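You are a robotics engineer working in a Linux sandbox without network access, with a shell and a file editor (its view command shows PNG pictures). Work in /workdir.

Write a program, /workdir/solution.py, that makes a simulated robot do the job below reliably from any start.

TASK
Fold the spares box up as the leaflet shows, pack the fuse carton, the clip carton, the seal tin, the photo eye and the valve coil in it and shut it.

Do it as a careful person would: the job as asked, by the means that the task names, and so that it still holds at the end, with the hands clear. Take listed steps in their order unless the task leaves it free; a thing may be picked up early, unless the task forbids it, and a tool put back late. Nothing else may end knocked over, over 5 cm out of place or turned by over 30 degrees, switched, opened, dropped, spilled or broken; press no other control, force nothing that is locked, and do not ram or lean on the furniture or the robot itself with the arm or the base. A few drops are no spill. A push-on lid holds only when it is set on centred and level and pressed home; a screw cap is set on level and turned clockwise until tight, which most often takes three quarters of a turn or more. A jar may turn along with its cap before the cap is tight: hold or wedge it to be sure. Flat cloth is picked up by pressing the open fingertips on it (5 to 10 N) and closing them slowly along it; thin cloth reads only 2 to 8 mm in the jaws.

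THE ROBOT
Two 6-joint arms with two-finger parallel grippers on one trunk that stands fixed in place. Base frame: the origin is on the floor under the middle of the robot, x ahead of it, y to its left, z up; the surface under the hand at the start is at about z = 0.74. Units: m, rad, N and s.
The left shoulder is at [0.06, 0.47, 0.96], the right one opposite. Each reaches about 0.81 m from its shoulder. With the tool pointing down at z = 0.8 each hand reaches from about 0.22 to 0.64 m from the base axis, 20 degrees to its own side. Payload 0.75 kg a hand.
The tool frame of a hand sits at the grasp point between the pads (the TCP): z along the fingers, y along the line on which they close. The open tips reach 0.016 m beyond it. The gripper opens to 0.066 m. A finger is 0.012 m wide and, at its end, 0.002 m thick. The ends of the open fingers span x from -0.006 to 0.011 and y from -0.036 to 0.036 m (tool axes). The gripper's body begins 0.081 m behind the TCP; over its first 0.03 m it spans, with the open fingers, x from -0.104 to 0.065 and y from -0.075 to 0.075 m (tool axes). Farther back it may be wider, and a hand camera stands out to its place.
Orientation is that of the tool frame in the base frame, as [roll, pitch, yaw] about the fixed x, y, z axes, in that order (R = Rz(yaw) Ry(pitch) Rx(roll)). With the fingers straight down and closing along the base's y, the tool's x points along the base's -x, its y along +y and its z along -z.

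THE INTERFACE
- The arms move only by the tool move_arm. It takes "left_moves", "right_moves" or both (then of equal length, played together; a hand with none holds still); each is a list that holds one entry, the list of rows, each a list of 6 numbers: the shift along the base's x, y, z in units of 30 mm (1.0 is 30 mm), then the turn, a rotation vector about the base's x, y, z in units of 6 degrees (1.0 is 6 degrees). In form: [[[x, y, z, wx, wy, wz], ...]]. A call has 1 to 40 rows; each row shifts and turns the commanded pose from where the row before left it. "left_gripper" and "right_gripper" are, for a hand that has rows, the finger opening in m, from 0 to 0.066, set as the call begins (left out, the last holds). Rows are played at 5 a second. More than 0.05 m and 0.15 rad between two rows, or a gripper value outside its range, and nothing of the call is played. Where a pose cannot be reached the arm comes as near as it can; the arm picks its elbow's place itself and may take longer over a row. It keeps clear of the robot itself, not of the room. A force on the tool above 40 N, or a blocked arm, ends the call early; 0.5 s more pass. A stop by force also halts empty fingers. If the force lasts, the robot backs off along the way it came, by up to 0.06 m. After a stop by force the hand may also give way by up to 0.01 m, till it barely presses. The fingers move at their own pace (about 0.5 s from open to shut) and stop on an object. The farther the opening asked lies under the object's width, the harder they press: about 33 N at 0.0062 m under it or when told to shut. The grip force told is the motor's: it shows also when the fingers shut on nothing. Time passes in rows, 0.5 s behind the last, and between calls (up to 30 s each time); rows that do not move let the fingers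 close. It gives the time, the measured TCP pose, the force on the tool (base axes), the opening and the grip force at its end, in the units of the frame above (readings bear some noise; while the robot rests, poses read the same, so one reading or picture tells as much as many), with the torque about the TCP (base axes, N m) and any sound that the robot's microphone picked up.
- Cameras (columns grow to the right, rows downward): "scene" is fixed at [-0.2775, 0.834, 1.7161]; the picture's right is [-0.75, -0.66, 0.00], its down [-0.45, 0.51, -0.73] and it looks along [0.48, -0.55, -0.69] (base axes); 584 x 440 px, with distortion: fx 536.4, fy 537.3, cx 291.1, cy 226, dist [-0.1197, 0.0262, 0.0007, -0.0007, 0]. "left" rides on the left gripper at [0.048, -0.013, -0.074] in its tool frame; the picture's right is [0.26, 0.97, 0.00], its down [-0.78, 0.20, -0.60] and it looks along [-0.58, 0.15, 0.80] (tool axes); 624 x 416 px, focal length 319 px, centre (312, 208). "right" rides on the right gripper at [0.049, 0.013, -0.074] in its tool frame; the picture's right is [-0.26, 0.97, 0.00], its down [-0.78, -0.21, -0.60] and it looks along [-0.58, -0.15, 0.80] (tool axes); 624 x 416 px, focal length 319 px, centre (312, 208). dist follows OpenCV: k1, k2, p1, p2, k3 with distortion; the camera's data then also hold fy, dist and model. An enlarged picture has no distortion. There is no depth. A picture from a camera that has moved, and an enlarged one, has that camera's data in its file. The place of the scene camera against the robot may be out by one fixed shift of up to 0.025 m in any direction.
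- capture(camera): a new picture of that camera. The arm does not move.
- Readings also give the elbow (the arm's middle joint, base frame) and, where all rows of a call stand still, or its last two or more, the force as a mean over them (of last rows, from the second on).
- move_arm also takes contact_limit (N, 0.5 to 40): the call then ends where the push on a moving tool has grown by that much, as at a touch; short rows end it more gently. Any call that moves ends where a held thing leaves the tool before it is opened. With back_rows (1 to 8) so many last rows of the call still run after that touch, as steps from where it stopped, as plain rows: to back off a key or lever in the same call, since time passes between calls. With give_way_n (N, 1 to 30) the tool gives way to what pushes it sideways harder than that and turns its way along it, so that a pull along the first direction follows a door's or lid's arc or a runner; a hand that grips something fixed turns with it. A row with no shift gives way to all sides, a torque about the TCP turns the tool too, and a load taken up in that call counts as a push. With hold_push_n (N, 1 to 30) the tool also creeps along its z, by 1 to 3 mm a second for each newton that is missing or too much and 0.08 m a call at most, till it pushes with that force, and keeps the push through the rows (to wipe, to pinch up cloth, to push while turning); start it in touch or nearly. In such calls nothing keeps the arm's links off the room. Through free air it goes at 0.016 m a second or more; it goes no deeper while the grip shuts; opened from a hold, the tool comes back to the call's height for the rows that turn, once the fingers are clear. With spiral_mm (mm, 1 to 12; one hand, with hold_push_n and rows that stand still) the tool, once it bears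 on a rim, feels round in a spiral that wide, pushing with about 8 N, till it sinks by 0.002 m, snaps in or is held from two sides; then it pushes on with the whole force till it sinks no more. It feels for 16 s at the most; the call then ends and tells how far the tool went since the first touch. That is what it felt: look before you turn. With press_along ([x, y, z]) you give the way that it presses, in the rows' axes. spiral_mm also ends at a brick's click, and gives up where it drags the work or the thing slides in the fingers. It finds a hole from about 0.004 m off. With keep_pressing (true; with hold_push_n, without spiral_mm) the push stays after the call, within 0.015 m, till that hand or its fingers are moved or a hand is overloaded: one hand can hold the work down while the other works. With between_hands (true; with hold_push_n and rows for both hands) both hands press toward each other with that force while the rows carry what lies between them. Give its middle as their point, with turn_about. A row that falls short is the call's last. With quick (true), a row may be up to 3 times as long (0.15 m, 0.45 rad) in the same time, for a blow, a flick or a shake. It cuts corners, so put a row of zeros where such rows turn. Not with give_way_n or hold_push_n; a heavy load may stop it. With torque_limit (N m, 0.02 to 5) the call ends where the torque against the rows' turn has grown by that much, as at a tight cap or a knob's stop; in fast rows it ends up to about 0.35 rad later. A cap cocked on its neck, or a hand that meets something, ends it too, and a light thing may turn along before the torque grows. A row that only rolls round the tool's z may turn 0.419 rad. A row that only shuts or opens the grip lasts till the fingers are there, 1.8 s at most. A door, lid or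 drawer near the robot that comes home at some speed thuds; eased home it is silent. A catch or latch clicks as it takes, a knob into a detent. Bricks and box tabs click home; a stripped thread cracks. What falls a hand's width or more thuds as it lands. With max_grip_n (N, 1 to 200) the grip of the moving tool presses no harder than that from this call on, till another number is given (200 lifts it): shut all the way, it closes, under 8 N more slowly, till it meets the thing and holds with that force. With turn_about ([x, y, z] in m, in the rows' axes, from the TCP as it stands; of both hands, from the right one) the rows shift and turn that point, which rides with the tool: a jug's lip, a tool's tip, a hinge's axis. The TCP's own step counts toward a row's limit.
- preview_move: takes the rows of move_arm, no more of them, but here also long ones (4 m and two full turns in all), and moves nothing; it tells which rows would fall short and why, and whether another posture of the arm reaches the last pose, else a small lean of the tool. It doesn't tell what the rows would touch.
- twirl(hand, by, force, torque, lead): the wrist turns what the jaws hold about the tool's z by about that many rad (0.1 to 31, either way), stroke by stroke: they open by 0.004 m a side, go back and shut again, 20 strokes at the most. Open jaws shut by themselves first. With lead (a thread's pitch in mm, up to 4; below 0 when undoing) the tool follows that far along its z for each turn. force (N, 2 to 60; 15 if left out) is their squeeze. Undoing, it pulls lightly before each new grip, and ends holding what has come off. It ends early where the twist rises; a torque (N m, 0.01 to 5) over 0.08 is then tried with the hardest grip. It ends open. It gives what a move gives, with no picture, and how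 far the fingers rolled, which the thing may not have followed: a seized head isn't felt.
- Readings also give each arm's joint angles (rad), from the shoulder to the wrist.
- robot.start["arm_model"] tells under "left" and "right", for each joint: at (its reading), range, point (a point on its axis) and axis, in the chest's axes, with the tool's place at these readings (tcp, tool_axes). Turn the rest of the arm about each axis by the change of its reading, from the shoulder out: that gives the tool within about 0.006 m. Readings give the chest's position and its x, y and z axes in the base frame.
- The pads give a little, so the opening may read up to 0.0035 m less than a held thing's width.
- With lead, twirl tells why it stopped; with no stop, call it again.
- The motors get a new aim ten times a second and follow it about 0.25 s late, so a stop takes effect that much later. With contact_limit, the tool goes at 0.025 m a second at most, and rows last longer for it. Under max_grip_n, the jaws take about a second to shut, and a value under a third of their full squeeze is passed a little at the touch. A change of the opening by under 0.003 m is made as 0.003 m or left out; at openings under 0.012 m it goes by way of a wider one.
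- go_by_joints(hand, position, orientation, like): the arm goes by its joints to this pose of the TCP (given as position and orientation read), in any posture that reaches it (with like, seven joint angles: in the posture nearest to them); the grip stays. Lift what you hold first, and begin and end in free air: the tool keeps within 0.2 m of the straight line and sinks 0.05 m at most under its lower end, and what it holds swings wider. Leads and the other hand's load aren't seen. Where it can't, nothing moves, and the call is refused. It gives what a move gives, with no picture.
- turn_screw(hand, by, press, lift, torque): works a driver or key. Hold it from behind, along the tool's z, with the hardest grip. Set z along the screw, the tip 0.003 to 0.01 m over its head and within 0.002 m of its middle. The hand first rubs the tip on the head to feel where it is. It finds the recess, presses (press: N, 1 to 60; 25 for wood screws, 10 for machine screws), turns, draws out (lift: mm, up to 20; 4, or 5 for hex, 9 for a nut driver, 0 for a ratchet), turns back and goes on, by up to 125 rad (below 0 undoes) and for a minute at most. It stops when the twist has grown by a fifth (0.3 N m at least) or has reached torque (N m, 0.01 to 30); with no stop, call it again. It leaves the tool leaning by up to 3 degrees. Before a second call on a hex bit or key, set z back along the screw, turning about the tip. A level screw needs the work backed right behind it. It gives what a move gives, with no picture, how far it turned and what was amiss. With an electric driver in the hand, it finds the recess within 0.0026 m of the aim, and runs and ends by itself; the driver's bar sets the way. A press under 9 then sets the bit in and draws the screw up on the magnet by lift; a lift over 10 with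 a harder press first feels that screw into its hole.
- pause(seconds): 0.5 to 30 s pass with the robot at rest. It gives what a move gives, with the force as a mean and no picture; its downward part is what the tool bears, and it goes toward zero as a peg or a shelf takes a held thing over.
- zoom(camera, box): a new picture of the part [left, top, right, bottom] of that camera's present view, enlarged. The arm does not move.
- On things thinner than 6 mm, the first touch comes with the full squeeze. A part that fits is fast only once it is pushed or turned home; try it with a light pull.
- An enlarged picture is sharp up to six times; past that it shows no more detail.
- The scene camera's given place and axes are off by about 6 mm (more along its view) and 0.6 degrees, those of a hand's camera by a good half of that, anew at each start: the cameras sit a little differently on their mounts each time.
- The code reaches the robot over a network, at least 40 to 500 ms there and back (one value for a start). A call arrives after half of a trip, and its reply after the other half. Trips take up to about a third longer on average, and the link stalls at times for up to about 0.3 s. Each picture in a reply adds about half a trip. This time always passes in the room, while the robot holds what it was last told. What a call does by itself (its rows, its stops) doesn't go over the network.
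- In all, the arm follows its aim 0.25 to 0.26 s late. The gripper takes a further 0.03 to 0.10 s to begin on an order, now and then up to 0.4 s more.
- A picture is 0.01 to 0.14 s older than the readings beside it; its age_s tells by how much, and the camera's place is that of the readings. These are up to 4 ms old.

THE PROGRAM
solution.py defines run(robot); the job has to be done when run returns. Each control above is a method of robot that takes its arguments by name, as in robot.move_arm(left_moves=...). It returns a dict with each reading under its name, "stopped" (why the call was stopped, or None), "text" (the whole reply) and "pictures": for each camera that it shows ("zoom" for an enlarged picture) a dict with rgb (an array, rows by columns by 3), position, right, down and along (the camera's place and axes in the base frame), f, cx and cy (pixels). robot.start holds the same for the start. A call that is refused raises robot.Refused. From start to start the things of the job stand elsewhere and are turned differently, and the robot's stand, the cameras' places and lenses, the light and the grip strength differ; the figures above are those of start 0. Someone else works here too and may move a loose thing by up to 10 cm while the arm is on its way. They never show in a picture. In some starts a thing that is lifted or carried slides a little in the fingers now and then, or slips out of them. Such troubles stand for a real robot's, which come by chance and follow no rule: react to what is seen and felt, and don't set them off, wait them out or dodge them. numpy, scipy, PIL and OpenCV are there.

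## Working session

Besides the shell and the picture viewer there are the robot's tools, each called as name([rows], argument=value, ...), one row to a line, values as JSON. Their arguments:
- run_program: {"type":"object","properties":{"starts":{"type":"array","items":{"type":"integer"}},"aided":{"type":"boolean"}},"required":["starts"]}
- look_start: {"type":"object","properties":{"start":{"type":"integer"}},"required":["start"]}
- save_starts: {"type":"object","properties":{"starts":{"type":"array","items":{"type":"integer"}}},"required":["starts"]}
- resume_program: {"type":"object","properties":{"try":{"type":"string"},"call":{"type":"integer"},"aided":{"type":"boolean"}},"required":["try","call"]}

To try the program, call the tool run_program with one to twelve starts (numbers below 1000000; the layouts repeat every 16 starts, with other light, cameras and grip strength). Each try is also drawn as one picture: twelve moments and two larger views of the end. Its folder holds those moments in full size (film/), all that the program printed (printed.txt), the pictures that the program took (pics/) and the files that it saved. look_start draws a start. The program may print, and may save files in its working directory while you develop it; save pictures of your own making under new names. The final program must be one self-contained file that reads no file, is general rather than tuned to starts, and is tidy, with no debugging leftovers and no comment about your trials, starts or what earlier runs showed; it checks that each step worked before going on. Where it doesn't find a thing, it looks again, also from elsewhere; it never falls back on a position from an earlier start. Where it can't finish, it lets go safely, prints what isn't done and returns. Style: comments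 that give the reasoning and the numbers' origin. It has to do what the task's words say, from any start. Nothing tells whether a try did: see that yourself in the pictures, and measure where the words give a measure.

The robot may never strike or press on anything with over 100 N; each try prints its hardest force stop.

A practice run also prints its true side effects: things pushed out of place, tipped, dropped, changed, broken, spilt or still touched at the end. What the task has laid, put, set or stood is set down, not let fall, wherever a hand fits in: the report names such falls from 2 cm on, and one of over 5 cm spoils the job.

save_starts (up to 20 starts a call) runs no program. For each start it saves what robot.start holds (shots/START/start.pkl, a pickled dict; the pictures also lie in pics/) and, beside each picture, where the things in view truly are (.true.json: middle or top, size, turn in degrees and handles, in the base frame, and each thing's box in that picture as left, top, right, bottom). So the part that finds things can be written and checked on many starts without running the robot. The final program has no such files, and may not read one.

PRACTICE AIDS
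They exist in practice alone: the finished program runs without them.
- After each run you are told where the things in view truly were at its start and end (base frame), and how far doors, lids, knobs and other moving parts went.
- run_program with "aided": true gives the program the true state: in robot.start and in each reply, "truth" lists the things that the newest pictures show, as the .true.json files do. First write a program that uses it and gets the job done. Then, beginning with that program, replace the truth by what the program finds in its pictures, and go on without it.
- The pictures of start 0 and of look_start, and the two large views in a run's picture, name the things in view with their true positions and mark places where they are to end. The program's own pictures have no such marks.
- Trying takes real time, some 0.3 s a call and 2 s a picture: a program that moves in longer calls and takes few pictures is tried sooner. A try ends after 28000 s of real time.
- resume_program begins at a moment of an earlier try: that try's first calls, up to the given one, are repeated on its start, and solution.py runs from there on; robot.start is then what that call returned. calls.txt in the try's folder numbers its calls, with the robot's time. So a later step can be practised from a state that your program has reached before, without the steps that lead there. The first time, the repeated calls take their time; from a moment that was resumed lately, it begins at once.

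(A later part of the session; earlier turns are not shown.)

run_program(starts=[20,17,22,23,25,30,31,16,24,29], aided=true)

```text
start 20: the program ran to its end; ended at 1969 s after 884 calls; force stops 1, the hardest at 53 N; side effects: kit carton lid is still touched; picture: runs/075_start20/film.png
truly, at the start (base frame, m): spares box middle [0.411, 0.049, 0.741], turned -155.0 degrees; fuse carton middle [0.3, -0.329, 0.75], turned -172.0 degrees; spares box inside top [0.412, 0.048, 0.743], turned -155.0 degrees; clip carton middle [0.599, 0.202, 0.75], turned -163.0 degrees; seal tin middle [0.333, -0.481, 0.749], turned 68.0 degrees; photo eye middle [0.373, -0.324, 0.75], turned 76.0 degrees; valve coil middle [0.391, 0.302, 0.751], turned -29.0 degrees; spares box front wall middle [0.366, 0.148, 0.741], turned to -0.0 degrees (shut 90.0, open 0.0); spares box right side middle [0.299, -0.002, 0.741], turned to 0.0 degrees (shut 90.0, open 0.0); spares box right front ear middle [0.254, 0.095, 0.741], turned to -0.0 degrees (shut 90.0, open 0.0); spares box wall top middle [0.353, 0.175, 0.741], turned to -0.0 degrees (shut 90.0, open 0.0); spares box inner wall middle [0.341, 0.201, 0.741], turned to -0.0 degrees (shut 90.0, open 0.0); spares box lid flap middle [0.541, -0.232, 0.741], turned to 0.0 degrees (shut 90.0, open 0.0); spares box right lid wing middle [0.399, -0.193, 0.741], turned to 0.0 degrees (shut 90.0, open 0.0); spares box back wall middle [0.457, -0.049, 0.741], turned to -0.0 degrees (shut 90.0, open 0.0); spares box right back ear middle [0.345, -0.1, 0.741], turned to 0.0 degrees (shut 90.0, open 0.0)
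truly, at the end (base frame, m): spares box middle [0.319, -0.457, 0.892], turned 180.0 degrees; fuse carton middle [0.313, -0.445, 0.893], turned 143.0 degrees; clip carton middle [0.35, -0.43, 0.86], turned -91.0 degrees; seal tin middle [0.282, -0.428, 0.854], turned 34.0 degrees; photo eye middle [0.36, -0.454, 0.914], turned -91.0 degrees; valve coil middle [0.243, -0.427, 0.854], turned 88.0 degrees; spares box back wall middle [0.318, -0.465, 0.979], turned to 87.5 degrees (shut 90.0, open 0.0); spares box lid middle [0.319, -0.409, 0.921], turned to 90.5 degrees (shut 90.0, open 0.0); spares box right back ear middle [0.251, -0.462, 0.975], turned to 89.5 degrees (shut 90.0, open 0.0); spares box left back ear middle [0.386, -0.463, 0.975], turned to 89.5 degrees (shut 90.0, open 0.0); spares box left lid wing middle [0.408, -0.426, 0.909], turned to 98.0 degrees (shut 90.0, open 0.0); spares box right lid wing middle [0.226, -0.425, 0.909], turned to 88.3 degrees (shut 90.0, open 0.0); spares box right side middle [0.222, -0.432, 0.902], turned to 89.6 degrees (shut 90.0, open 0.0); spares box left side middle [0.415, -0.433, 0.903], turned to 89.6 degrees (shut 90.0, open 0.0); spares box lid flap middle [0.319, -0.396, 0.841], turned to 88.1 degrees (shut 90.0, open 0.0); spares box wall top middle [0.319, -0.378, 0.84], turned to 90.9 degrees (shut 90.0, open 0.0)
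truly, parts that move: spares box front wall turns from 90 (shut) to 0 (open) degrees: -0 at the start, -0.1 to 91.1 on the way, 89.5 at the end; spares box right side turns from 90 (shut) to 0 (open) degrees: 0 at the start, 0 to 149.4 on the way, 89.6 at the end; spares box right front ear turns from 90 (shut) to 0 (open) degrees: -0 at the start, -38.8 to 153.1 on the way, 89.6 at the end; spares box wall top turns from 90 (shut) to 0 (open) degrees: -0 at the start, -0.3 to 96.6 on the way, 90.9 at the end; spares box inner wall turns from 90 (shut) to 0 (open) degrees: -0 at the start, -0 to 109.7 on the way, 88.5 at the end; spares box lid flap turns from 90 (shut) to 0 (open) degrees: 0 at the start, 0 to 141 on the way, 88.1 at the end; spares box right lid wing turns from 90 (shut) to 0 (open) degrees: 0 at the start, 0 to 163.1 on the way, 88.3 at the end; spares box back wall turns from 90 (shut) to 0 (open) degrees: -0 at the start, -1.3 to 90.6 on the way, 87.5 at the end
FAILED 19 press it home the box is not to be made out
real 2574 s calls 0:61 1:110 2:59 3:42 4:26 5:20 6:27 7:18 8:111 9:49 10:52 11:47 12:15 13:33 14:32 15:34 16:32 17:28 18:40 total 876

start 17: the program ran to its end; ended at 1996 s after 906 calls; force stops 0; side effects: none; picture: runs/075_start17/film.png
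truly, at the start (base frame, m): spares box middle [0.402, 0.022, 0.741], turned -9.0 degrees; fuse carton middle [0.576, -0.222, 0.75], turned 39.0 degrees; spares box inside top [0.402, 0.024, 0.743], turned -9.0 degrees; clip carton middle [0.417, 0.423, 0.75], turned -179.0 degrees; seal tin middle [0.424, -0.301, 0.749], turned 16.0 degrees; photo eye middle [0.284, -0.235, 0.75], turned -31.0 degrees; valve coil middle [0.559, 0.389, 0.751], turned 42.0 degrees; spares box left lid wing middle [0.323, 0.251, 0.741], turned to 0.0 degrees (shut 90.0, open 0.0); spares box lid middle [0.434, 0.231, 0.741], turned to 0.0 degrees (shut 90.0, open 0.0); spares box left back ear middle [0.297, 0.147, 0.741], turned to 0.0 degrees (shut 90.0, open 0.0); spares box back wall middle [0.419, 0.129, 0.741], turned to -0.0 degrees (shut 90.0, open 0.0); spares box lid flap middle [0.449, 0.328, 0.741], turned to 0.0 degrees (shut 90.0, open 0.0); spares box left front ear middle [0.264, -0.066, 0.741], turned to -0.0 degrees (shut 90.0, open 0.0); spares box right lid wing middle [0.546, 0.217, 0.741], turned to 0.0 degrees (shut 90.0, open 0.0); spares box left side middle [0.28, 0.041, 0.741], turned to 0.0 degrees (shut 90.0, open 0.0); spares box wall top middle [0.381, -0.115, 0.741], turned to -0.0 degrees (shut 90.0, open 0.0)
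truly, at the end (base frame, m): spares box middle [0.372, -0.012, 0.741], turned -2.0 degrees; spares box wall top middle [0.369, -0.091, 0.794], turned to 91.8 degrees (shut 90.0, open 0.0); spares box front wall middle [0.369, -0.094, 0.768], turned to 89.5 degrees (shut 90.0, open 0.0); spares box back wall middle [0.375, 0.07, 0.768], turned to 87.6 degrees (shut 90.0, open 0.0)
truly, parts that move: spares box left lid wing turns from 90 (shut) to 0 (open) degrees: 0 at the start, 0 to 159.1 on the way, 89.4 at the end; spares box lid turns from 90 (shut) to 0 (open) degrees: 0 at the start, -0.5 to 93.1 on the way, 91.5 at the end; spares box left back ear turns from 90 (shut) to 0 (open) degrees: 0 at the start, -48.5 to 152.6 on the way, 89.6 at the end; spares box back wall turns from 90 (shut) to 0 (open) degrees: -0 at the start, -1.2 to 90.5 on the way, 87.6 at the end; spares box lid flap turns from 90 (shut) to 0 (open) degrees: 0 at the start, 0 to 125.3 on the way, 87.3 at the end; spares box left front ear turns from 90 (shut) to 0 (open) degrees: -0 at the start, -48.5 to 151.1 on the way, 89.6 at the end; spares box right lid wing turns from 90 (shut) to 0 (open) degrees: 0 at the start, 0 to 162.7 on the way, 96 at the end; spares box left side turns from 90 (shut) to 0 (open) degrees: 0 at the start, 0 to 151.9 on the way, 89.8 at the end
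real 2479 s calls 0:61 1:119 2:50 3:56 4:27 5:21 6:28 7:20 8:112 9:47 10:70 11:40 12:15 13:30 14:36 15:54 16:30 17:30 18:42 19:9 total 897

start 22: the program ran to its end; ended at 1718 s after 900 calls; force stops 1, the hardest at 48 N; side effects: kit carton lid is still touched; picture: runs/075_start22/film.png
truly, at the start (base frame, m): spares box middle [0.365, -0.115, 0.741], turned 5.0 degrees; fuse carton middle [0.4, -0.461, 0.75], turned -78.0 degrees; spares box inside top [0.365, -0.114, 0.743], turned 5.0 degrees; clip carton middle [0.567, 0.248, 0.75], turned -36.0 degrees; seal tin middle [0.503, -0.483, 0.749], turned -149.0 degrees; photo eye middle [0.551, -0.218, 0.75], turned -134.0 degrees; valve coil middle [0.404, 0.331, 0.751], turned 119.0 degrees; spares box wall top middle [0.379, -0.253, 0.741], turned to -0.0 degrees (shut 90.0, open 0.0); spares box inner wall middle [0.381, -0.282, 0.741], turned to -0.0 degrees (shut 90.0, open 0.0); spares box front wall middle [0.376, -0.223, 0.741], turned to -0.0 degrees (shut 90.0, open 0.0); spares box left front ear middle [0.253, -0.234, 0.741], turned to -0.0 degrees (shut 90.0, open 0.0); spares box right front ear middle [0.498, -0.211, 0.741], turned to -0.0 degrees (shut 90.0, open 0.0); spares box lid middle [0.346, 0.095, 0.741], turned to 0.0 degrees (shut 90.0, open 0.0); spares box back wall middle [0.355, -0.008, 0.741], turned to -0.0 degrees (shut 90.0, open 0.0); spares box left side middle [0.243, -0.127, 0.741], turned to 0.0 degrees (shut 90.0, open 0.0); spares box left lid wing middle [0.233, 0.088, 0.741], turned to 0.0 degrees (shut 90.0, open 0.0)
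truly, at the end (base frame, m): spares box back wall middle [0.309, 0.459, 0.979], turned to 87.6 degrees (shut 90.0, open 0.0); spares box lid middle [0.309, 0.403, 0.922], turned to 92.9 degrees (shut 90.0, open 0.0); spares box left lid wing middle [0.217, 0.421, 0.909], turned to 89.6 degrees (shut 90.0, open 0.0); spares box right side middle [0.406, 0.422, 0.906], turned to 89.6 degrees (shut 90.0, open 0.0); spares box left side middle [0.213, 0.424, 0.903], turned to 89.6 degrees (shut 90.0, open 0.0); spares box wall top middle [0.309, 0.365, 0.846], turned to 90.1 degrees (shut 90.0, open 0.0); spares box inner wall middle [0.31, 0.39, 0.838], turned to 89.2 degrees (shut 90.0, open 0.0); spares box front wall middle [0.31, 0.387, 0.831], turned to 89.5 degrees (shut 90.0, open 0.0)
truly, parts that move: spares box wall top turns from 90 (shut) to 0 (open) degrees: -0 at the start, -0.2 to 98.1 on the way, 90.1 at the end; spares box inner wall turns from 90 (shut) to 0 (open) degrees: -0 at the start, -0.1 to 110.6 on the way, 89.2 at the end; spares box front wall turns from 90 (shut) to 0 (open) degrees: -0 at the start, -0.1 to 90.7 on the way, 89.5 at the end; spares box left front ear turns from 90 (shut) to 0 (open) degrees: -0 at the start, -36.8 to 151.9 on the way, 89.6 at the end; spares box right front ear turns from 90 (shut) to 0 (open) degrees: -0 at the start, -25.1 to 154.9 on the way, 89.6 at the end; spares box lid turns from 90 (shut) to 0 (open) degrees: 0 at the start, -0.6 to 94.5 on the way, 92.9 at the end; spares box back wall turns from 90 (shut) to 0 (open) degrees: -0 at the start, -0.1 to 90.5 on the way, 87.6 at the end; spares box left side turns from 90 (shut) to 0 (open) degrees: 0 at the start, 0 to 148.9 on the way, 89.6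 at the end
FAILED 19 press it home the box is not to be made out
real 2358 s calls 0:61 1:95 2:59 3:40 4:29 5:18 6:27 7:19 8:139 9:44 10:54 11:46 12:30 13:31 14:30 15:28 16:30 17:32 18:38 total 892

start 23: the program ran to its end; ended at 1661 s after 887 calls; force stops 0; side effects: none; picture: runs/075_start23/film.png
truly, at the start (base frame, m): spares box middle [0.433, -0.065, 0.741], turned 9.0 degrees; fuse carton middle [0.679, -0.224, 0.75], turned 23.0 degrees; spares box inside top [0.432, -0.063, 0.743], turned 9.0 degrees; clip carton middle [0.382, 0.374, 0.75], turned -86.0 degrees; seal tin middle [0.428, -0.314, 0.749], turned -85.0 degrees; photo eye middle [0.288, -0.346, 0.75], turned -147.0 degrees; valve coil middle [0.285, 0.306, 0.751], turned 171.0 degrees; spares box left front ear middle [0.328, -0.19, 0.741], turned to -0.0 degrees (shut 90.0, open 0.0); spares box left lid wing middle [0.287, 0.129, 0.741], turned to 0.0 degrees (shut 90.0, open 0.0); spares box lid middle [0.399, 0.144, 0.741], turned to 0.0 degrees (shut 90.0, open 0.0); spares box left back ear middle [0.294, 0.022, 0.741], turned to 0.0 degrees (shut 90.0, open 0.0); spares box back wall middle [0.415, 0.042, 0.741], turned to -0.0 degrees (shut 90.0, open 0.0); spares box wall top middle [0.455, -0.201, 0.741], turned to -0.0 degrees (shut 90.0, open 0.0); spares box front wall middle [0.45, -0.171, 0.741], turned to -0.0 degrees (shut 90.0, open 0.0); spares box inner wall middle [0.459, -0.23, 0.741], turned to -0.0 degrees (shut 90.0, open 0.0); spares box left side middle [0.311, -0.084, 0.741], turned to 0.0 degrees (shut 90.0, open 0.0)
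truly, at the end (base frame, m): spares box middle [0.372, -0.006, 0.741], turned -2.0 degrees; spares box wall top middle [0.37, -0.084, 0.795], turned to 90.0 degrees (shut 90.0, open 0.0); spares box front wall middle [0.37, -0.087, 0.768], turned to 89.5 degrees (shut 90.0, open 0.0); spares box lid flap middle [0.371, -0.076, 0.782], turned to 90.1 degrees (shut 90.0, open 0.0); spares box inner wall middle [0.37, -0.08, 0.768], turned to 89.2 degrees (shut 90.0, open 0.0); spares box left back ear middle [0.307, 0.075, 0.768], turned to 89.6 degrees (shut 90.0, open 0.0); spares box back wall middle [0.375, 0.077, 0.768], turned to 87.4 degrees (shut 90.0, open 0.0)
truly, parts that move: spares box left front ear turns from 90 (shut) to 0 (open) degrees: -0 at the start, -42.3 to 151.4 on the way, 89.6 at the end; spares box left lid wing turns from 90 (shut) to 0 (open) degrees: 0 at the start, 0 to 160.9 on the way, 90.1 at the end; spares box lid turns from 90 (shut) to 0 (open) degrees: 0 at the start, -0.8 to 91 on the way, 88.9 at the end; spares box left back ear turns from 90 (shut) to 0 (open) degrees: 0 at the start, -42.2 to 152.4 on the way, 89.6 at the end; spares box back wall turns from 90 (shut) to 0 (open) degrees: -0 at the start, -0.8 to 90.6 on the way, 87.4 at the end; spares box wall top turns from 90 (shut) to 0 (open) degrees: -0 at the start, -0.4 to 98.5 on the way, 90 at the end; spares box front wall turns from 90 (shut) to 0 (open) degrees: -0 at the start, -0.1 to 90.6 on the way, 89.5 at the end; spares box inner wall turns from 90 (shut) to 0 (open) degrees: -0 at the start, -0 to 110.7 on the way, 89.2 at the end
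real 2190 s calls 0:61 1:78 2:99 3:43 4:28 5:19 6:27 7:18 8:113 9:45 10:50 11:46 12:15 13:59 14:30 15:34 16:30 17:34 18:41 19:8 total 878

start 25: the program ran to its end; ended at 1766 s after 858 calls; force stops 1, the hardest at 40 N; side effects: none; picture: runs/075_start25/film.png
truly, at the start (base frame, m): spares box middle [0.331, -0.058, 0.741], turned -3.0 degrees; fuse carton middle [0.321, -0.367, 0.75], turned -157.0 degrees; clip carton middle [0.256, 0.324, 0.75], turned 84.0 degrees; seal tin middle [0.398, -0.429, 0.749], turned -11.0 degrees; photo eye middle [0.453, -0.286, 0.75], turned 78.0 degrees; valve coil middle [0.35, 0.328, 0.751], turned 132.0 degrees; spares box right front ear middle [0.448, -0.171, 0.741], turned to -0.0 degrees (shut 90.0, open 0.0); spares box back wall middle [0.336, 0.05, 0.741], turned to -0.0 degrees (shut 90.0, open 0.0); spares box inner wall middle [0.322, -0.225, 0.741], turned to -0.0 degrees (shut 90.0, open 0.0); spares box wall top middle [0.324, -0.196, 0.741], turned to -0.0 degrees (shut 90.0, open 0.0); spares box lid middle [0.341, 0.153, 0.741], turned to 0.0 degrees (shut 90.0, open 0.0); spares box front wall middle [0.325, -0.166, 0.741], turned to -0.0 degrees (shut 90.0, open 0.0); spares box right back ear middle [0.459, 0.043, 0.741], turned to 0.0 degrees (shut 90.0, open 0.0); spares box left back ear middle [0.213, 0.056, 0.741], turned to 0.0 degrees (shut 90.0, open 0.0); spares box right lid wing middle [0.454, 0.151, 0.741], turned to 0.0 degrees (shut 90.0, open 0.0); spares box left lid wing middle [0.229, 0.162, 0.741], turned to 0.0 degrees (shut 90.0, open 0.0)
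truly, at the end (base frame, m): spares box middle [0.366, -0.012, 0.741], turned -2.0 degrees; spares box wall top middle [0.364, -0.091, 0.794], turned to 93.4 degrees (shut 90.0, open 0.0); spares box front wall middle [0.363, -0.094, 0.768], turned to 89.5 degrees (shut 90.0, open 0.0); spares box inner wall middle [0.364, -0.087, 0.768], turned to 85.8 degrees (shut 90.0, open 0.0); spares box lid flap middle [0.364, -0.082, 0.769], turned to 86.1 degrees (shut 90.0, open 0.0); spares box left back ear middle [0.302, 0.068, 0.768], turned to 89.7 degrees (shut 90.0, open 0.0); spares box back wall middle [0.369, 0.07, 0.768], turned to 87.7 degrees (shut 90.0, open 0.0)
truly, parts that move: spares box right front ear turns from 90 (shut) to 0 (open) degrees: -0 at the start, -36.5 to 154.4 on the way, 89.6 at the end; spares box back wall turns from 90 (shut) to 0 (open) degrees: -0 at the start, -1.1 to 90.5 on the way, 87.7 at the end; spares box inner wall turns from 90 (shut) to 0 (open) degrees: -0 at the start, -0 to 110.3 on the way, 85.8 at the end; spares box wall top turns from 90 (shut) to 0 (open) degrees: -0 at the start, -0.2 to 98 on the way, 93.4 at the end; spares box lid turns from 90 (shut) to 0 (open) degrees: 0 at the start, -0.6 to 93.8 on the way, 93.6 at the end; spares box front wall turns from 90 (shut) to 0 (open) degrees: -0 at the start, -0.1 to 90.6 on the way, 89.5 at the end; spares box right back ear turns from 90 (shut) to 0 (open) degrees: 0 at the start, -36.4 to 153.6 on the way, 89.5 at the end; spares box left back ear turns from 90 (shut) to 0 (open) degrees: 0 at the start, -56.2 to 152 on the way, 89.7 at the end
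real 2303 s calls 0:62 1:93 2:54 3:44 4:28 5:18 6:27 7:20 8:132 9:44 10:54 11:47 12:14 13:33 14:33 15:34 16:30 17:33 18:40 19:9 total 849

start 30: the program ran to its end; ended at 2193 s after 1048 calls; force stops 7, the hardest at 46 N; side effects: none; picture: runs/075_start30/film.png
truly, at the start (base frame, m): spares box middle [0.397, 0.041, 0.741], turned 33.0 degrees; fuse carton middle [0.39, -0.23, 0.75], turned -70.0 degrees; spares box inside top [0.396, 0.043, 0.743], turned 33.0 degrees; clip carton middle [0.27, 0.437, 0.75], turned -74.0 degrees; seal tin middle [0.545, -0.378, 0.749], turned 40.0 degrees; photo eye middle [0.261, -0.261, 0.75], turned 47.0 degrees; valve coil middle [0.43, 0.508, 0.751], turned -180.0 degrees; spares box left front ear middle [0.352, -0.116, 0.741], turned to -0.0 degrees (shut 90.0, open 0.0); spares box left side middle [0.293, -0.026, 0.741], turned to 0.0 degrees (shut 90.0, open 0.0); spares box front wall middle [0.456, -0.05, 0.741], turned to -0.0 degrees (shut 90.0, open 0.0); spares box back wall middle [0.338, 0.132, 0.741], turned to -0.0 degrees (shut 90.0, open 0.0); spares box wall top middle [0.472, -0.075, 0.741], turned to -0.0 degrees (shut 90.0, open 0.0); spares box inner wall middle [0.488, -0.1, 0.741], turned to -0.0 degrees (shut 90.0, open 0.0); spares box lid middle [0.282, 0.219, 0.741], turned to -0.0 degrees (shut 90.0, open 0.0); spares box left back ear middle [0.235, 0.065, 0.741], turned to 0.0 degrees (shut 90.0, open 0.0); spares box right back ear middle [0.442, 0.198, 0.741], turned to 0.0 degrees (shut 90.0, open 0.0)
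truly, at the end (base frame, m): spares box middle [0.376, -0.015, 0.741], turned 0.0 degrees; spares box wall top middle [0.375, -0.093, 0.794], turned to 94.8 degrees (shut 90.0, open 0.0); spares box front wall middle [0.375, -0.097, 0.768], turned to 89.5 degrees (shut 90.0, open 0.0); spares box lid flap middle [0.375, -0.085, 0.776], turned to 88.5 degrees (shut 90.0, open 0.0); spares box back wall middle [0.376, 0.068, 0.768], turned to 87.6 degrees (shut 90.0, open 0.0)
truly, parts that move: spares box left front ear turns from 90 (shut) to 0 (open) degrees: -0 at the start, -50.7 to 151.7 on the way, 89.6 at the end; spares box left side turns from 90 (shut) to 0 (open) degrees: 0 at the start, 0 to 152.5 on the way, 89.9 at the end; spares box front wall turns from 90 (shut) to 0 (open) degrees: -0 at the start, -0.1 to 90.6 on the way, 89.5 at the end; spares box back wall turns from 90 (shut) to 0 (open) degrees: -0 at the start, -1.3 to 90.7 on the way, 87.6 at the end; spares box wall top turns from 90 (shut) to 0 (open) degrees: -0 at the start, -0 to 97.9 on the way, 94.8 at the end; spares box inner wall turns from 90 (shut) to 0 (open) degrees: -0 at the start, -0 to 110 on the way, 84.4 at the end; spares box lid turns from 90 (shut) to 0 (open) degrees: -0 at the start, -0.5 to 91 on the way, 91 at the end; spares box left back ear turns from 90 (shut) to 0 (open) degrees: 0 at the start, -50.7 to 151.7 on the way, 89.8 at the end
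real 2821 s calls 0:61 1:77 2:120 3:43 4:31 5:18 6:30 7:17 8:95 9:49 10:52 11:194 12:15 13:30 14:34 15:35 16:29 17:56 18:44 19:9 total 1039

start 31: the program ran to its end; ended at 1586 s after 800 calls; force stops 0; side effects: none; picture: runs/075_start31/film.png
truly, at the start (base frame, m): spares box middle [0.374, -0.047, 0.741], turned -3.0 degrees; fuse carton middle [0.33, -0.281, 0.75], turned -2.0 degrees; spares box inside top [0.374, -0.046, 0.743], turned -3.0 degrees; clip carton middle [0.584, 0.428, 0.75], turned 102.0 degrees; seal tin middle [0.427, -0.426, 0.749], turned -4.0 degrees; photo eye middle [0.539, -0.32, 0.75], turned -76.0 degrees; valve coil middle [0.288, 0.282, 0.751], turned -108.0 degrees; spares box back wall middle [0.379, 0.061, 0.741], turned to -0.0 degrees (shut 90.0, open 0.0); spares box lid middle [0.384, 0.164, 0.741], turned to 0.0 degrees (shut 90.0, open 0.0); spares box left lid wing middle [0.272, 0.172, 0.741], turned to 0.0 degrees (shut 90.0, open 0.0); spares box left back ear middle [0.256, 0.066, 0.741], turned to 0.0 degrees (shut 90.0, open 0.0); spares box front wall middle [0.369, -0.155, 0.741], turned to -0.0 degrees (shut 90.0, open 0.0); spares box wall top middle [0.368, -0.185, 0.741], turned to -0.0 degrees (shut 90.0, open 0.0); spares box left front ear middle [0.247, -0.149, 0.741], turned to -0.0 degrees (shut 90.0, open 0.0); spares box inner wall middle [0.367, -0.215, 0.741], turned to -0.0 degrees (shut 90.0, open 0.0); spares box lid flap middle [0.389, 0.262, 0.741], turned to 0.0 degrees (shut 90.0, open 0.0)
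truly, at the end (base frame, m): spares box middle [0.369, -0.027, 0.741], turned -5.0 degrees; spares box wall top middle [0.362, -0.105, 0.794], turned to 92.4 degrees (shut 90.0, open 0.0); spares box front wall middle [0.362, -0.108, 0.768], turned to 89.5 degrees (shut 90.0, open 0.0); spares box inner wall middle [0.363, -0.101, 0.768], turned to 86.8 degrees (shut 90.0, open 0.0); spares box lid flap middle [0.363, -0.097, 0.772], turned to 87.1 degrees (shut 90.0, open 0.0); spares box back wall middle [0.375, 0.056, 0.768], turned to 87.7 degrees (shut 90.0, open 0.0); spares box lid middle [0.369, -0.019, 0.794], turned to 92.7 degrees (shut 90.0, open 0.0)
truly, parts that move: spares box back wall turns from 90 (shut) to 0 (open) degrees: -0 at the start, -0.7 to 90.6 on the way, 87.7 at the end; spares box lid turns from 90 (shut) to 0 (open) degrees: 0 at the start, -0.8 to 94.1 on the way, 92.7 at the end; spares box left lid wing turns from 90 (shut) to 0 (open) degrees: 0 at the start, 0 to 158.2 on the way, 90.3 at the end; spares box left back ear turns from 90 (shut) to 0 (open) degrees: 0 at the start, -51.1 to 151.9 on the way, 89.6 at the end; spares box front wall turns from 90 (shut) to 0 (open) degrees: -0 at the start, -0.1 to 90.7 on the way, 89.5 at the end; spares box wall top turns from 90 (shut) to 0 (open) degrees: -0 at the start, -0 to 97.6 on the way, 92.4 at the end; spares box left front ear turns from 90 (shut) to 0 (open) degrees: -0 at the start, -51.1 to 151.9 on the way, 89.6 at the end; spares box inner wall turns from 90 (shut) to 0 (open) degrees: -0 at the start, -0.1 to 110.2 on the way, 86.8 at the end
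real 2101 s calls 0:61 1:84 2:55 3:47 4:27 5:18 6:31 7:19 8:93 9:43 10:42 11:38 12:14 13:36 14:34 15:32 16:28 17:37 18:42 19:9 total 790

start 16: the program ran to its end; ended at 1587 s after 799 calls; force stops 0; side effects: none; picture: runs/075_start16/film.png
truly, at the start (base frame, m): spares box middle [0.369, 0.076, 0.741], turned -27.0 degrees; fuse carton middle [0.448, -0.277, 0.75], turned 168.0 degrees; spares box inside top [0.37, 0.078, 0.743], turned -27.0 degrees; clip carton middle [0.494, 0.446, 0.75], turned -136.0 degrees; seal tin middle [0.476, -0.349, 0.749], turned 14.0 degrees; photo eye middle [0.54, -0.206, 0.75], turned -29.0 degrees; valve coil middle [0.296, 0.437, 0.751], turned -29.0 degrees; spares box lid middle [0.465, 0.264, 0.741], turned to 0.0 degrees (shut 90.0, open 0.0); spares box left lid wing middle [0.366, 0.318, 0.741], turned to 0.0 degrees (shut 90.0, open 0.0); spares box lid flap middle [0.51, 0.352, 0.741], turned to 0.0 degrees (shut 90.0, open 0.0); spares box back wall middle [0.418, 0.172, 0.741], turned to -0.0 degrees (shut 90.0, open 0.0); spares box right lid wing middle [0.567, 0.216, 0.741], turned to 0.0 degrees (shut 90.0, open 0.0); spares box left back ear middle [0.308, 0.228, 0.741], turned to 0.0 degrees (shut 90.0, open 0.0); spares box inner wall middle [0.292, -0.073, 0.741], turned to -0.0 degrees (shut 90.0, open 0.0); spares box wall top middle [0.306, -0.047, 0.741], turned to -0.0 degrees (shut 90.0, open 0.0); spares box front wall middle [0.319, -0.02, 0.741], turned to -0.0 degrees (shut 90.0, open 0.0)
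truly, at the end (base frame, m): spares box middle [0.376, -0.014, 0.741], turned 2.0 degrees; spares box wall top middle [0.378, -0.093, 0.795], turned to 90.1 degrees (shut 90.0, open 0.0); spares box left front ear middle [0.311, -0.095, 0.768], turned to 89.6 degrees (shut 90.0, open 0.0); spares box front wall middle [0.378, -0.096, 0.768], turned to 89.5 degrees (shut 90.0, open 0.0); spares box lid flap middle [0.378, -0.084, 0.78], turned to 89.6 degrees (shut 90.0, open 0.0); spares box inner wall middle [0.378, -0.089, 0.768], turned to 89.2 degrees (shut 90.0, open 0.0); spares box back wall middle [0.374, 0.068, 0.768], turned to 87.4 degrees (shut 90.0, open 0.0); spares box lid middle [0.376, -0.007, 0.799], turned to 89.5 degrees (shut 90.0, open 0.0); spares box left lid wing middle [0.284, -0.014, 0.778], turned to 90.0 degrees (shut 90.0, open 0.0)
truly, parts that move: spares box lid turns from 90 (shut) to 0 (open) degrees: 0 at the start, -0.8 to 91.3 on the way, 89.5 at the end; spares box left lid wing turns from 90 (shut) to 0 (open) degrees: 0 at the start, 0 to 153.3 on the way, 90 at the end; spares box lid flap turns from 90 (shut) to 0 (open) degrees: 0 at the start, 0 to 126 on the way, 89.6 at the end; spares box back wall turns from 90 (shut) to 0 (open) degrees: -0 at the start, -0.9 to 90.7 on the way, 87.4 at the end; spares box right lid wing turns from 90 (shut) to 0 (open) degrees: 0 at the start, 0 to 164.9 on the way, 96.9 at the end; spares box left back ear turns from 90 (shut) to 0 (open) degrees: 0 at the start, -71.3 to 152 on the way, 89.6 at the end; spares box inner wall turns from 90 (shut) to 0 (open) degrees: -0 at the start, -0 to 109.5 on the way, 89.2 at the end; spares box wall top turns from 90 (shut) to 0 (open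) degrees: -0 at the start, -0.1 to 97.6 on the way, 90.1 at the end
real 2126 s calls 0:61 1:57 2:71 3:71 4:28 5:20 6:26 7:19 8:91 9:44 10:49 11:44 12:13 13:28 14:30 15:28 16:29 17:31 18:41 19:8 total 789

start 24: the program ran to its end; ended at 1985 s after 1062 calls; force stops 6, the hardest at 60 N; side effects: none; picture: runs/075_start24/film.png
truly, at the start (base frame, m): spares box middle [0.398, -0.128, 0.741], turned 33.0 degrees; fuse carton middle [0.519, -0.382, 0.75], turned -179.0 degrees; spares box inside top [0.397, -0.127, 0.743], turned 33.0 degrees; clip carton middle [0.431, 0.3, 0.75], turned -23.0 degrees; seal tin middle [0.404, -0.389, 0.749], turned 163.0 degrees; photo eye middle [0.282, -0.557, 0.75], turned -131.0 degrees; spares box back wall middle [0.34, -0.037, 0.741], turned to -0.0 degrees (shut 90.0, open 0.0); spares box lid middle [0.284, 0.05, 0.741], turned to 0.0 degrees (shut 90.0, open 0.0); spares box right back ear middle [0.444, 0.029, 0.741], turned to 0.0 degrees (shut 90.0, open 0.0); spares box right lid wing middle [0.377, 0.113, 0.741], turned to 0.0 degrees (shut 90.0, open 0.0); spares box left back ear middle [0.237, -0.104, 0.741], turned to 0.0 degrees (shut 90.0, open 0.0); spares box left lid wing middle [0.188, -0.008, 0.741], turned to 0.0 degrees (shut 90.0, open 0.0); spares box right side middle [0.502, -0.061, 0.741], turned to 0.0 degrees (shut 90.0, open 0.0); spares box lid flap middle [0.231, 0.133, 0.741], turned to 0.0 degrees (shut 90.0, open 0.0); spares box left side middle [0.295, -0.195, 0.741], turned to 0.0 degrees (shut 90.0, open 0.0); spares box left front ear middle [0.353, -0.285, 0.741], turned to -0.0 degrees (shut 90.0, open 0.0)
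truly, at the end (base frame, m): spares box middle [0.376, -0.014, 0.741], turned 0.0 degrees; fuse carton middle [0.378, -0.046, 0.753], turned -90.0 degrees; spares box inside top [0.376, -0.012, 0.743], turned 0.0 degrees; clip carton middle [0.406, 0.023, 0.753], turned 89.0 degrees; seal tin middle [0.343, 0.025, 0.752], turned 158.0 degrees; photo eye middle [0.425, -0.049, 0.753], turned -90.0 degrees; valve coil middle [0.327, -0.049, 0.754], turned -90.0 degrees; spares box lid middle [0.375, 0.095, 0.859], turned to 44.2 degrees (shut 90.0, open 0.0); spares box lid flap middle [0.375, 0.067, 0.937], turned to 79.4 degrees (shut 90.0, open 0.0); spares box left lid wing middle [0.283, 0.074, 0.86], turned to 89.2 degrees (shut 90.0, open 0.0); spares box wall top middle [0.376, -0.093, 0.794], turned to 91.1 degrees (shut 90.0, open 0.0); spares box front wall middle [0.376, -0.096, 0.768], turned to 89.5 degrees (shut 90.0, open 0.0); spares box right lid wing middle [0.467, 0.075, 0.86], turned to 92.1 degrees (shut 90.0, open 0.0); spares box inner wall middle [0.376, -0.089, 0.768], turned to 88.1 degrees (shut 90.0, open 0.0); spares box back wall middle [0.375, 0.085, 0.762], turned to 50.4 degrees (shut 90.0, open 0.0); spares box left back ear middle [0.309, 0.064, 0.767], turned to 90.3 degrees (shut 90.0, open 0.0)
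truly, parts that move: spares box back wall turns from 90 (shut) to 0 (open) degrees: -0 at the start, -1.2 to 90.5 on the way, 50.4 at the end; spares box lid turns from 90 (shut) to 0 (open) degrees: 0 at the start, -0.6 to 82 on the way, 44.2 at the end; spares box right back ear turns from 90 (shut) to 0 (open) degrees: 0 at the start, -28.1 to 151 on the way, 88.5 at the end; spares box right lid wing turns from 90 (shut) to 0 (open) degrees: 0 at the start, 0 to 162 on the way, 92.1 at the end; spares box left back ear turns from 90 (shut) to 0 (open) degrees: 0 at the start, -39.7 to 152.2 on the way, 90.3 at the end; spares box left lid wing turns from 90 (shut) to 0 (open) degrees: 0 at the start, 0 to 165.8 on the way, 89.2 at the end; spares box right side turns from 90 (shut) to 0 (open) degrees: 0 at the start, 0 to 147 on the way, 91.4 at the end; spares box lid flap turns from 90 (shut) to 0 (open) degrees: 0 at the start, 0 to 133.2 on the way, 79.4 at the end
FAILED 18 shut the lid a hand met something
real 2650 s calls 0:61 1:156 2:89 3:42 4:34 5:18 6:26 7:22 8:115 9:81 10:71 11:63 12:14 13:25 14:29 15:34 16:32 17:31 total 1057

start 29: the program ran to its end; ended at 1621 s after 875 calls; force stops 0; side effects: none; picture: runs/075_start29/film.png
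truly, at the start (base frame, m): spares box middle [0.462, -0.147, 0.741], turned 5.0 degrees; fuse carton middle [0.612, -0.528, 0.75], turned 93.0 degrees; spares box inside top [0.462, -0.145, 0.743], turned 5.0 degrees; clip carton middle [0.483, 0.384, 0.75], turned 167.0 degrees; seal tin middle [0.393, -0.496, 0.749], turned 144.0 degrees; photo eye middle [0.585, -0.427, 0.75], turned 141.0 degrees; valve coil middle [0.579, 0.172, 0.751], turned 131.0 degrees; spares box left lid wing middle [0.331, 0.057, 0.741], turned to 0.0 degrees (shut 90.0, open 0.0); spares box left back ear middle [0.33, -0.05, 0.741], turned to 0.0 degrees (shut 90.0, open 0.0); spares box lid middle [0.444, 0.064, 0.741], turned to 0.0 degrees (shut 90.0, open 0.0); spares box back wall middle [0.453, -0.039, 0.741], turned to -0.0 degrees (shut 90.0, open 0.0); spares box lid flap middle [0.435, 0.162, 0.741], turned to 0.0 degrees (shut 90.0, open 0.0); spares box inner wall middle [0.476, -0.314, 0.741], turned to -0.0 degrees (shut 90.0, open 0.0); spares box wall top middle [0.474, -0.284, 0.741], turned to -0.0 degrees (shut 90.0, open 0.0); spares box left front ear middle [0.349, -0.264, 0.741], turned to -0.0 degrees (shut 90.0, open 0.0); spares box left side middle [0.339, -0.157, 0.741], turned to 0.0 degrees (shut 90.0, open 0.0)
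truly, at the end (base frame, m): spares box middle [0.374, -0.007, 0.741], turned 1.0 degrees; spares box wall top middle [0.376, -0.086, 0.794], turned to 94.6 degrees (shut 90.0, open 0.0); spares box front wall middle [0.376, -0.089, 0.768], turned to 89.5 degrees (shut 90.0, open 0.0); spares box inner wall middle [0.376, -0.082, 0.768], turned to 84.6 degrees (shut 90.0, open 0.0); spares box lid flap middle [0.376, -0.078, 0.773], turned to 87.4 degrees (shut 90.0, open 0.0); spares box back wall middle [0.373, 0.075, 0.768], turned to 87.6 degrees (shut 90.0, open 0.0); spares box left back ear middle [0.306, 0.07, 0.768], turned to 89.7 degrees (shut 90.0, open 0.0); spares box right front ear middle [0.443, -0.084, 0.768], turned to 89.6 degrees (shut 90.0, open 0.0); spares box right back ear middle [0.44, 0.072, 0.768], turned to 89.5 degrees (shut 90.0, open 0.0)
truly, parts that move: spares box left lid wing turns from 90 (shut) to 0 (open) degrees: 0 at the start, 0 to 161 on the way, 89.4 at the end; spares box left back ear turns from 90 (shut) to 0 (open) degrees: 0 at the start, -42 to 152.4 on the way, 89.7 at the end; spares box lid turns from 90 (shut) to 0 (open) degrees: 0 at the start, -0.7 to 92.3 on the way, 92.3 at the end; spares box back wall turns from 90 (shut) to 0 (open) degrees: -0 at the start, -1.4 to 90.7 on the way, 87.6 at the end; spares box lid flap turns from 90 (shut) to 0 (open) degrees: 0 at the start, 0 to 125.8 on the way, 87.4 at the end; spares box inner wall turns from 90 (shut) to 0 (open) degrees: -0 at the start, -0 to 110.3 on the way, 84.6 at the end; spares box wall top turns from 90 (shut) to 0 (open) degrees: -0 at the start, -0.5 to 98.4 on the way, 94.6 at the end; spares box left front ear turns from 90 (shut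) to 0 (open) degrees: -0 at the start, -42 to 152.9 on the way, 89.6 at the end
real 2153 s calls 0:60 1:113 2:59 3:45 4:30 5:22 6:31 7:17 8:93 9:46 10:52 11:46 12:28 13:32 14:33 15:36 16:28 17:42 18:45 19:8 total 866
```

```bash
cd /workdir; for n in 20 22; do awk '/===== 19/,0' runs/075_start$n/log.txt | head -9 | cut -c1-210; done; awk '/===== 18/,0' runs/075_start24/log.txt | head -48 | sed 's/shut_lid:[0-9]*>//' | cut -c1-230
```

```text
===== 19 press it home
837 1828s press:1204>travel:1095 | l [-7,-235,95,7,-174,115] e2.3 w66/0 F[5,-3,-2]   
838 1832s press:1204>travel:1098 | l [-3,-74,69] e2.8 w0/20 F[-4,4,0] fw=99  
839 1834s press_home:2062>press:1209 | l [1,-75,56] e1.3 w0/21 F[3,-4,27]   
840 1838s press_home:2063 pause   
841 1840s press_home:2064>withdraw:1106 | l [2,-154,106] e2.5 w0/21 F[6,-5,-1] fw=90 iw=88 lid=86 flap=92 B=(374,9,741,-180,0)  
842 1842s views:1143>travel:1098 | r [-30,169,169,36,165,163] e2.1 w66/0 F[-6,-3,0]   
  SEE 844 ok [372.1  10.9 180.4] err [-1.1  3.7  1.6] wall top 94(91) inner wall 94(88) back wall 87(87) lid 86(86) near front ear 84(90) near wing 97(90) far front ear 85(90)
845 1846s shut_lid:2056>withdraw:1106 | r [-29,214,169,36,219,161] e0.9 w66/0 F[6,2,-1] fw=99  
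===== 19 press it home
851 1586s press:1204>travel:1095 | r [9,-169,115,-5,-230,95] e1.0 w66/0 F[6,3,-2]   
852 1589s press:1204>travel:1098 | r [-3,-77,67] e3.3 w0/17 F[-3,-5,2] fw=97  
853 1590s press_home:2062>press:1205 | r [1,-73,69] e1.8 w0/17 F[-4,-5,0]   
854 1592s press_home:2062>press:1209 | r [2,-75,57] e1.9 w0/16 F[2,2,28] wt=91 lid=90 flap=89  
855 1595s press_home:2063 pause   
856 1597s press_home:2064>withdraw:1106 | r [2,-156,105] e3.1 w0/16 F[6,5,-2] fw=90 wt=90 bw=87 fbe=89 B=(374,-14,741,0,0)  
857 1599s views:1143>travel:1098 | l [39,162,163,-26,166,168] e1.9 w66/0 F[-4,3,0]   
  SEE 859 ok [380.1 -13.1   0.2] err [-1.1 -5.3 -0.8] wall top 96(90) back wall 83(87) lid 94(90) near front ear 85(90)
===== 18 shut the lid
944 1706s withdraw:1106 | l [46,173,216,-18,168,227] e6.6 w66/0 F[8,-6,0] fw=96  
945 1713s press:1204>travel:1098 | r [5,-76,69] e4.7 w0/18 F[-4,-3,2] fw=90  
946 1714s press:1205 | r [2,-74,70] e4.3 w0/18 F[4,3,-4]   
947 1714s press:1205 | r [1,-79,67] e1.8 w0/18 F[4,2,-4]   
948 1716s press:1209 | r [-1,-78,56] e1.5 w0/18 F[-2,-3,18]   
949 1720s take_card:1483>travel:1098 | l [-73,233,58,-112,233,58] e4.9 w39/0 F[-3,3,2]   
950 1720s lift_lid:1985>take_card:1484 | l [-71,236,57,-110,236,57] e1.3 w39/0 F[-4,2,1] ffe=91  
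951 1722s lift_lid:1985>take_card:1486 | l [-69,224,22,-108,224,22] e1.3 w39/0 F[-3,2,2] nfe=91  
952 1724s lift_lid:1985>take_card:1487 | l [-90,223,21] e1.7 w2/15 F[-5,6,9] nw=92  
953 1728s lift_lid:1988 | l [-89,121,134] e3.4 w2/15 F[-3,9,-4] wt=82 iw=97 lid=4 nw=90 B=(370,0,744,3,2)  
954 1735s lift_lid:1990 pause B=(370,0,745,3,2)  
955 1738s lift_lid:1991 | l [-90,191,84] e5.2 w2/15 F[2,-4,0] lid=5 nfe=90 ffe=90 B=(370,1,741,3,0)  
956 1740s lift_lid:1992 | l [-75,197,128,-105,197,128] e3.3 w30/0 F[1,-1,-4] lid=-1  
957 1741s views:1143>travel:1095 | l [-72,232,159,-102,230,158] e1.5 w30/0 F[3,-4,-2]   
958 1743s views:1143>travel:1098 | l [42,252,218,-24,255,225] e3.1 w66/0 F[-6,4,-1]   
  SEE 960 ok [370.  -2.   3.] err [ 1.  -0.8 -0.1] wall top 94(82) inner wall 94(97) back wall 20(0) lid 3(-1) near front ear 85(90) near wing 98(90) far front ear 85(90)
961 1750s lower_lid:1999>travel:1098 | l [-1,295,41] e5.4 w0/18 F[-3,2,3]   
962 1755s lower_lid:2002 | l [3,30,168] e4.3 w0/18 F[-5,6,1] fw=96 lid=24 B=(370,1,742,3,0)  
963 1759s lower_lid:2003 pause lid=25  
964 1762s lower_lid:2004 | l [2,39,102] e4.3 w0/18 F[1,-1,4] bw=90 lid=42 B=(370,0,741,3,0)  
965 1764s lower_lid:2007 | l [-2,90,42,-2,45,90] e2.0 w66/1 F[1,0,4] fw=90 lid=46 fbe=90  
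966 1766s lower_lid:2007 | l [-1,86,37,-1,40,83] e1.9 w66/1 F[-4,5,4] lid=55  
967 1767s lower_lid:2007 | l [-2,86,37,-2,37,76] e2.3 w62/0 F[-5,4,3] lid=63  
968 1768s lower_lid:2008 | l [-1,86,37,-1,37,76] e1.7 w62/0 F[-5,4,3]   
969 1768s lower_lid:2008 | l [2,84,39,2,36,78] e2.3 w62/0 F[-2,2,-1] lid=62  
970 1769s lower_lid:2008 | l [1,85,38,1,36,78] e1.4 w63/1 F[5,-5,-2] lid=61  
971 1772s tuck_flap:2015 | r [-1,-127,109] e0.4 w0/18 F[5,3,-4] fw=96  
972 1776s tuck_flap:2016 | r [-4,-45,155,-4,-107,138] e3.7 w64/0 F[-4,-6,-1] lid=60  
973 1778s tuck_flap:2017 | r [0,-32,109,1,-94,91] e1.4 w64/0 F[1,0,3] fw=90 lid=65  
974 1780s tuck_flap:2020 | l [-4,86,36,-4,38,75] e4.6 w62/0 F[0,0,2] | r [1,-35,103,0,-79,84] e1.7 w48/0 F[6,6,-2] lid=68 flap=81  
975 1781s tuck_flap:2020 | l [2,86,37,2,37,76] e2.7 w63/0 F[-4,4,2] | r [3,-35,104,3,-65,87] e3.6 w35/1 F[5,4,0] bw=86 lid=73 flap=93 nbe=89 fbe=89  
976 1782s tuck_flap:2020 | l [2,85,38,2,37,73] e2.6 w60/0 F[-4,5,0] | r [3,-38,94,2,-67,74] e2.7 w35/1 F[2,0,4] lid=77 flap=98  
977 1784s tuck_flap:2020 | l [1,85,39,1,34,69] e1.4 w60/0 F[-5,6,1] | r [0,-41,80,0,-68,57] e0.9 w35/1 F[2,0,3] bw=87 lid=82 flap=99 B=(369,1,741,3,0)  
978 1786s tuck_flap:2020 | l [-2,83,40,-2,31,69] e3.5 w60/0 F[-4,3,2] | r [-3,-29,88,-3,-89,74] e15.5 w62/2 F[-4,-3,8] wt=83 iw=96 bw=86 lid=77 flap=90 B=(368,-6,741,2,0)  
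979 1788s tuck_flap:2020 | l [-1,81,44,-2,30,68] e6.4 w57/0 F[-8,9,10] | r [-4,-31,88,-2,-88,69] e24.4 w60/2 F[-1,2,17] fw=89 wt=84 iw=95 bw=88 lid=76 flap=92 nbe=90 fbe=90  
980 1789s tuck_flap:2020 | l [2,83,45,1,31,68] e8.6 w57/0 F[4,-1,3] | r [-2,-30,87,0,-86,67] e36.3 w59/1 F[-1,-2,3] wt=91 iw=89 bw=86 lid=78 flap=90 nbe=89 fbe=89 B=(371,-7,741,2,0)  STOP stopped in row 4 (right hand): the force o
  TROUBLE ('a hand met something',) ['until:1322', 'step:2051', 'tuck_flap:2020', 'play:473']
981 1790s let_go:1122>relax:489 | l [2,83,45,1,31,68] e0.2 w57/0 F[3,-3,-4]   
982 1792s let_go:1125 | l [0,99,88,-1,41,117] e9.4 w65/0 F[6,-5,-2] fw=96  
983 1793s let_go:1122>relax:489 | r [-1,-28,91,1,-84,71] e3.8 w59/0 F[-1,-3,-1] lid=76 flap=82  
984 1794s let_go:1125 | r [0,-31,138,4,-92,113] e11.3 w66/0 F[6,7,-2] bw=83 lid=61 flap=79  
985 1796s let_go:1126>withdraw:1106 | l [7,174,142,13,117,172] e8.4 w65/0 F[5,-4,-2] | r [0,-120,172,-6,-181,147] e8.5 w66/0 F[5,4,-1] bw=50 lid=44  
986 1802s views:1143>travel:1098 | l [38,183,220,-26,188,226] e2.3 w65/0 F[-5,5,-2]   
  SEE 988 ok [370.2 -11.4   1.9] err [ 0.7 -6.7 -0.6] wall top 94(91) inner wall 94(89) back wall 48(50) lid 43(44) near front ear 85(90) near wing 98(90) far front ear 85(90)
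989 1806s press:1204>travel:1095 | r [-3,-154,251,-8,-212,220] e4.5 w66/0 F[5,4,1] fbe=88  
990 1812s press:1204>travel:1098 | r [-2,-77,64] e4.5 w0/19 F[-3,-3,2] fw=90  
991 1813s press:1205 | r [-2,-77,66] e3.0 w0/19 F[1,0,-4]   
```

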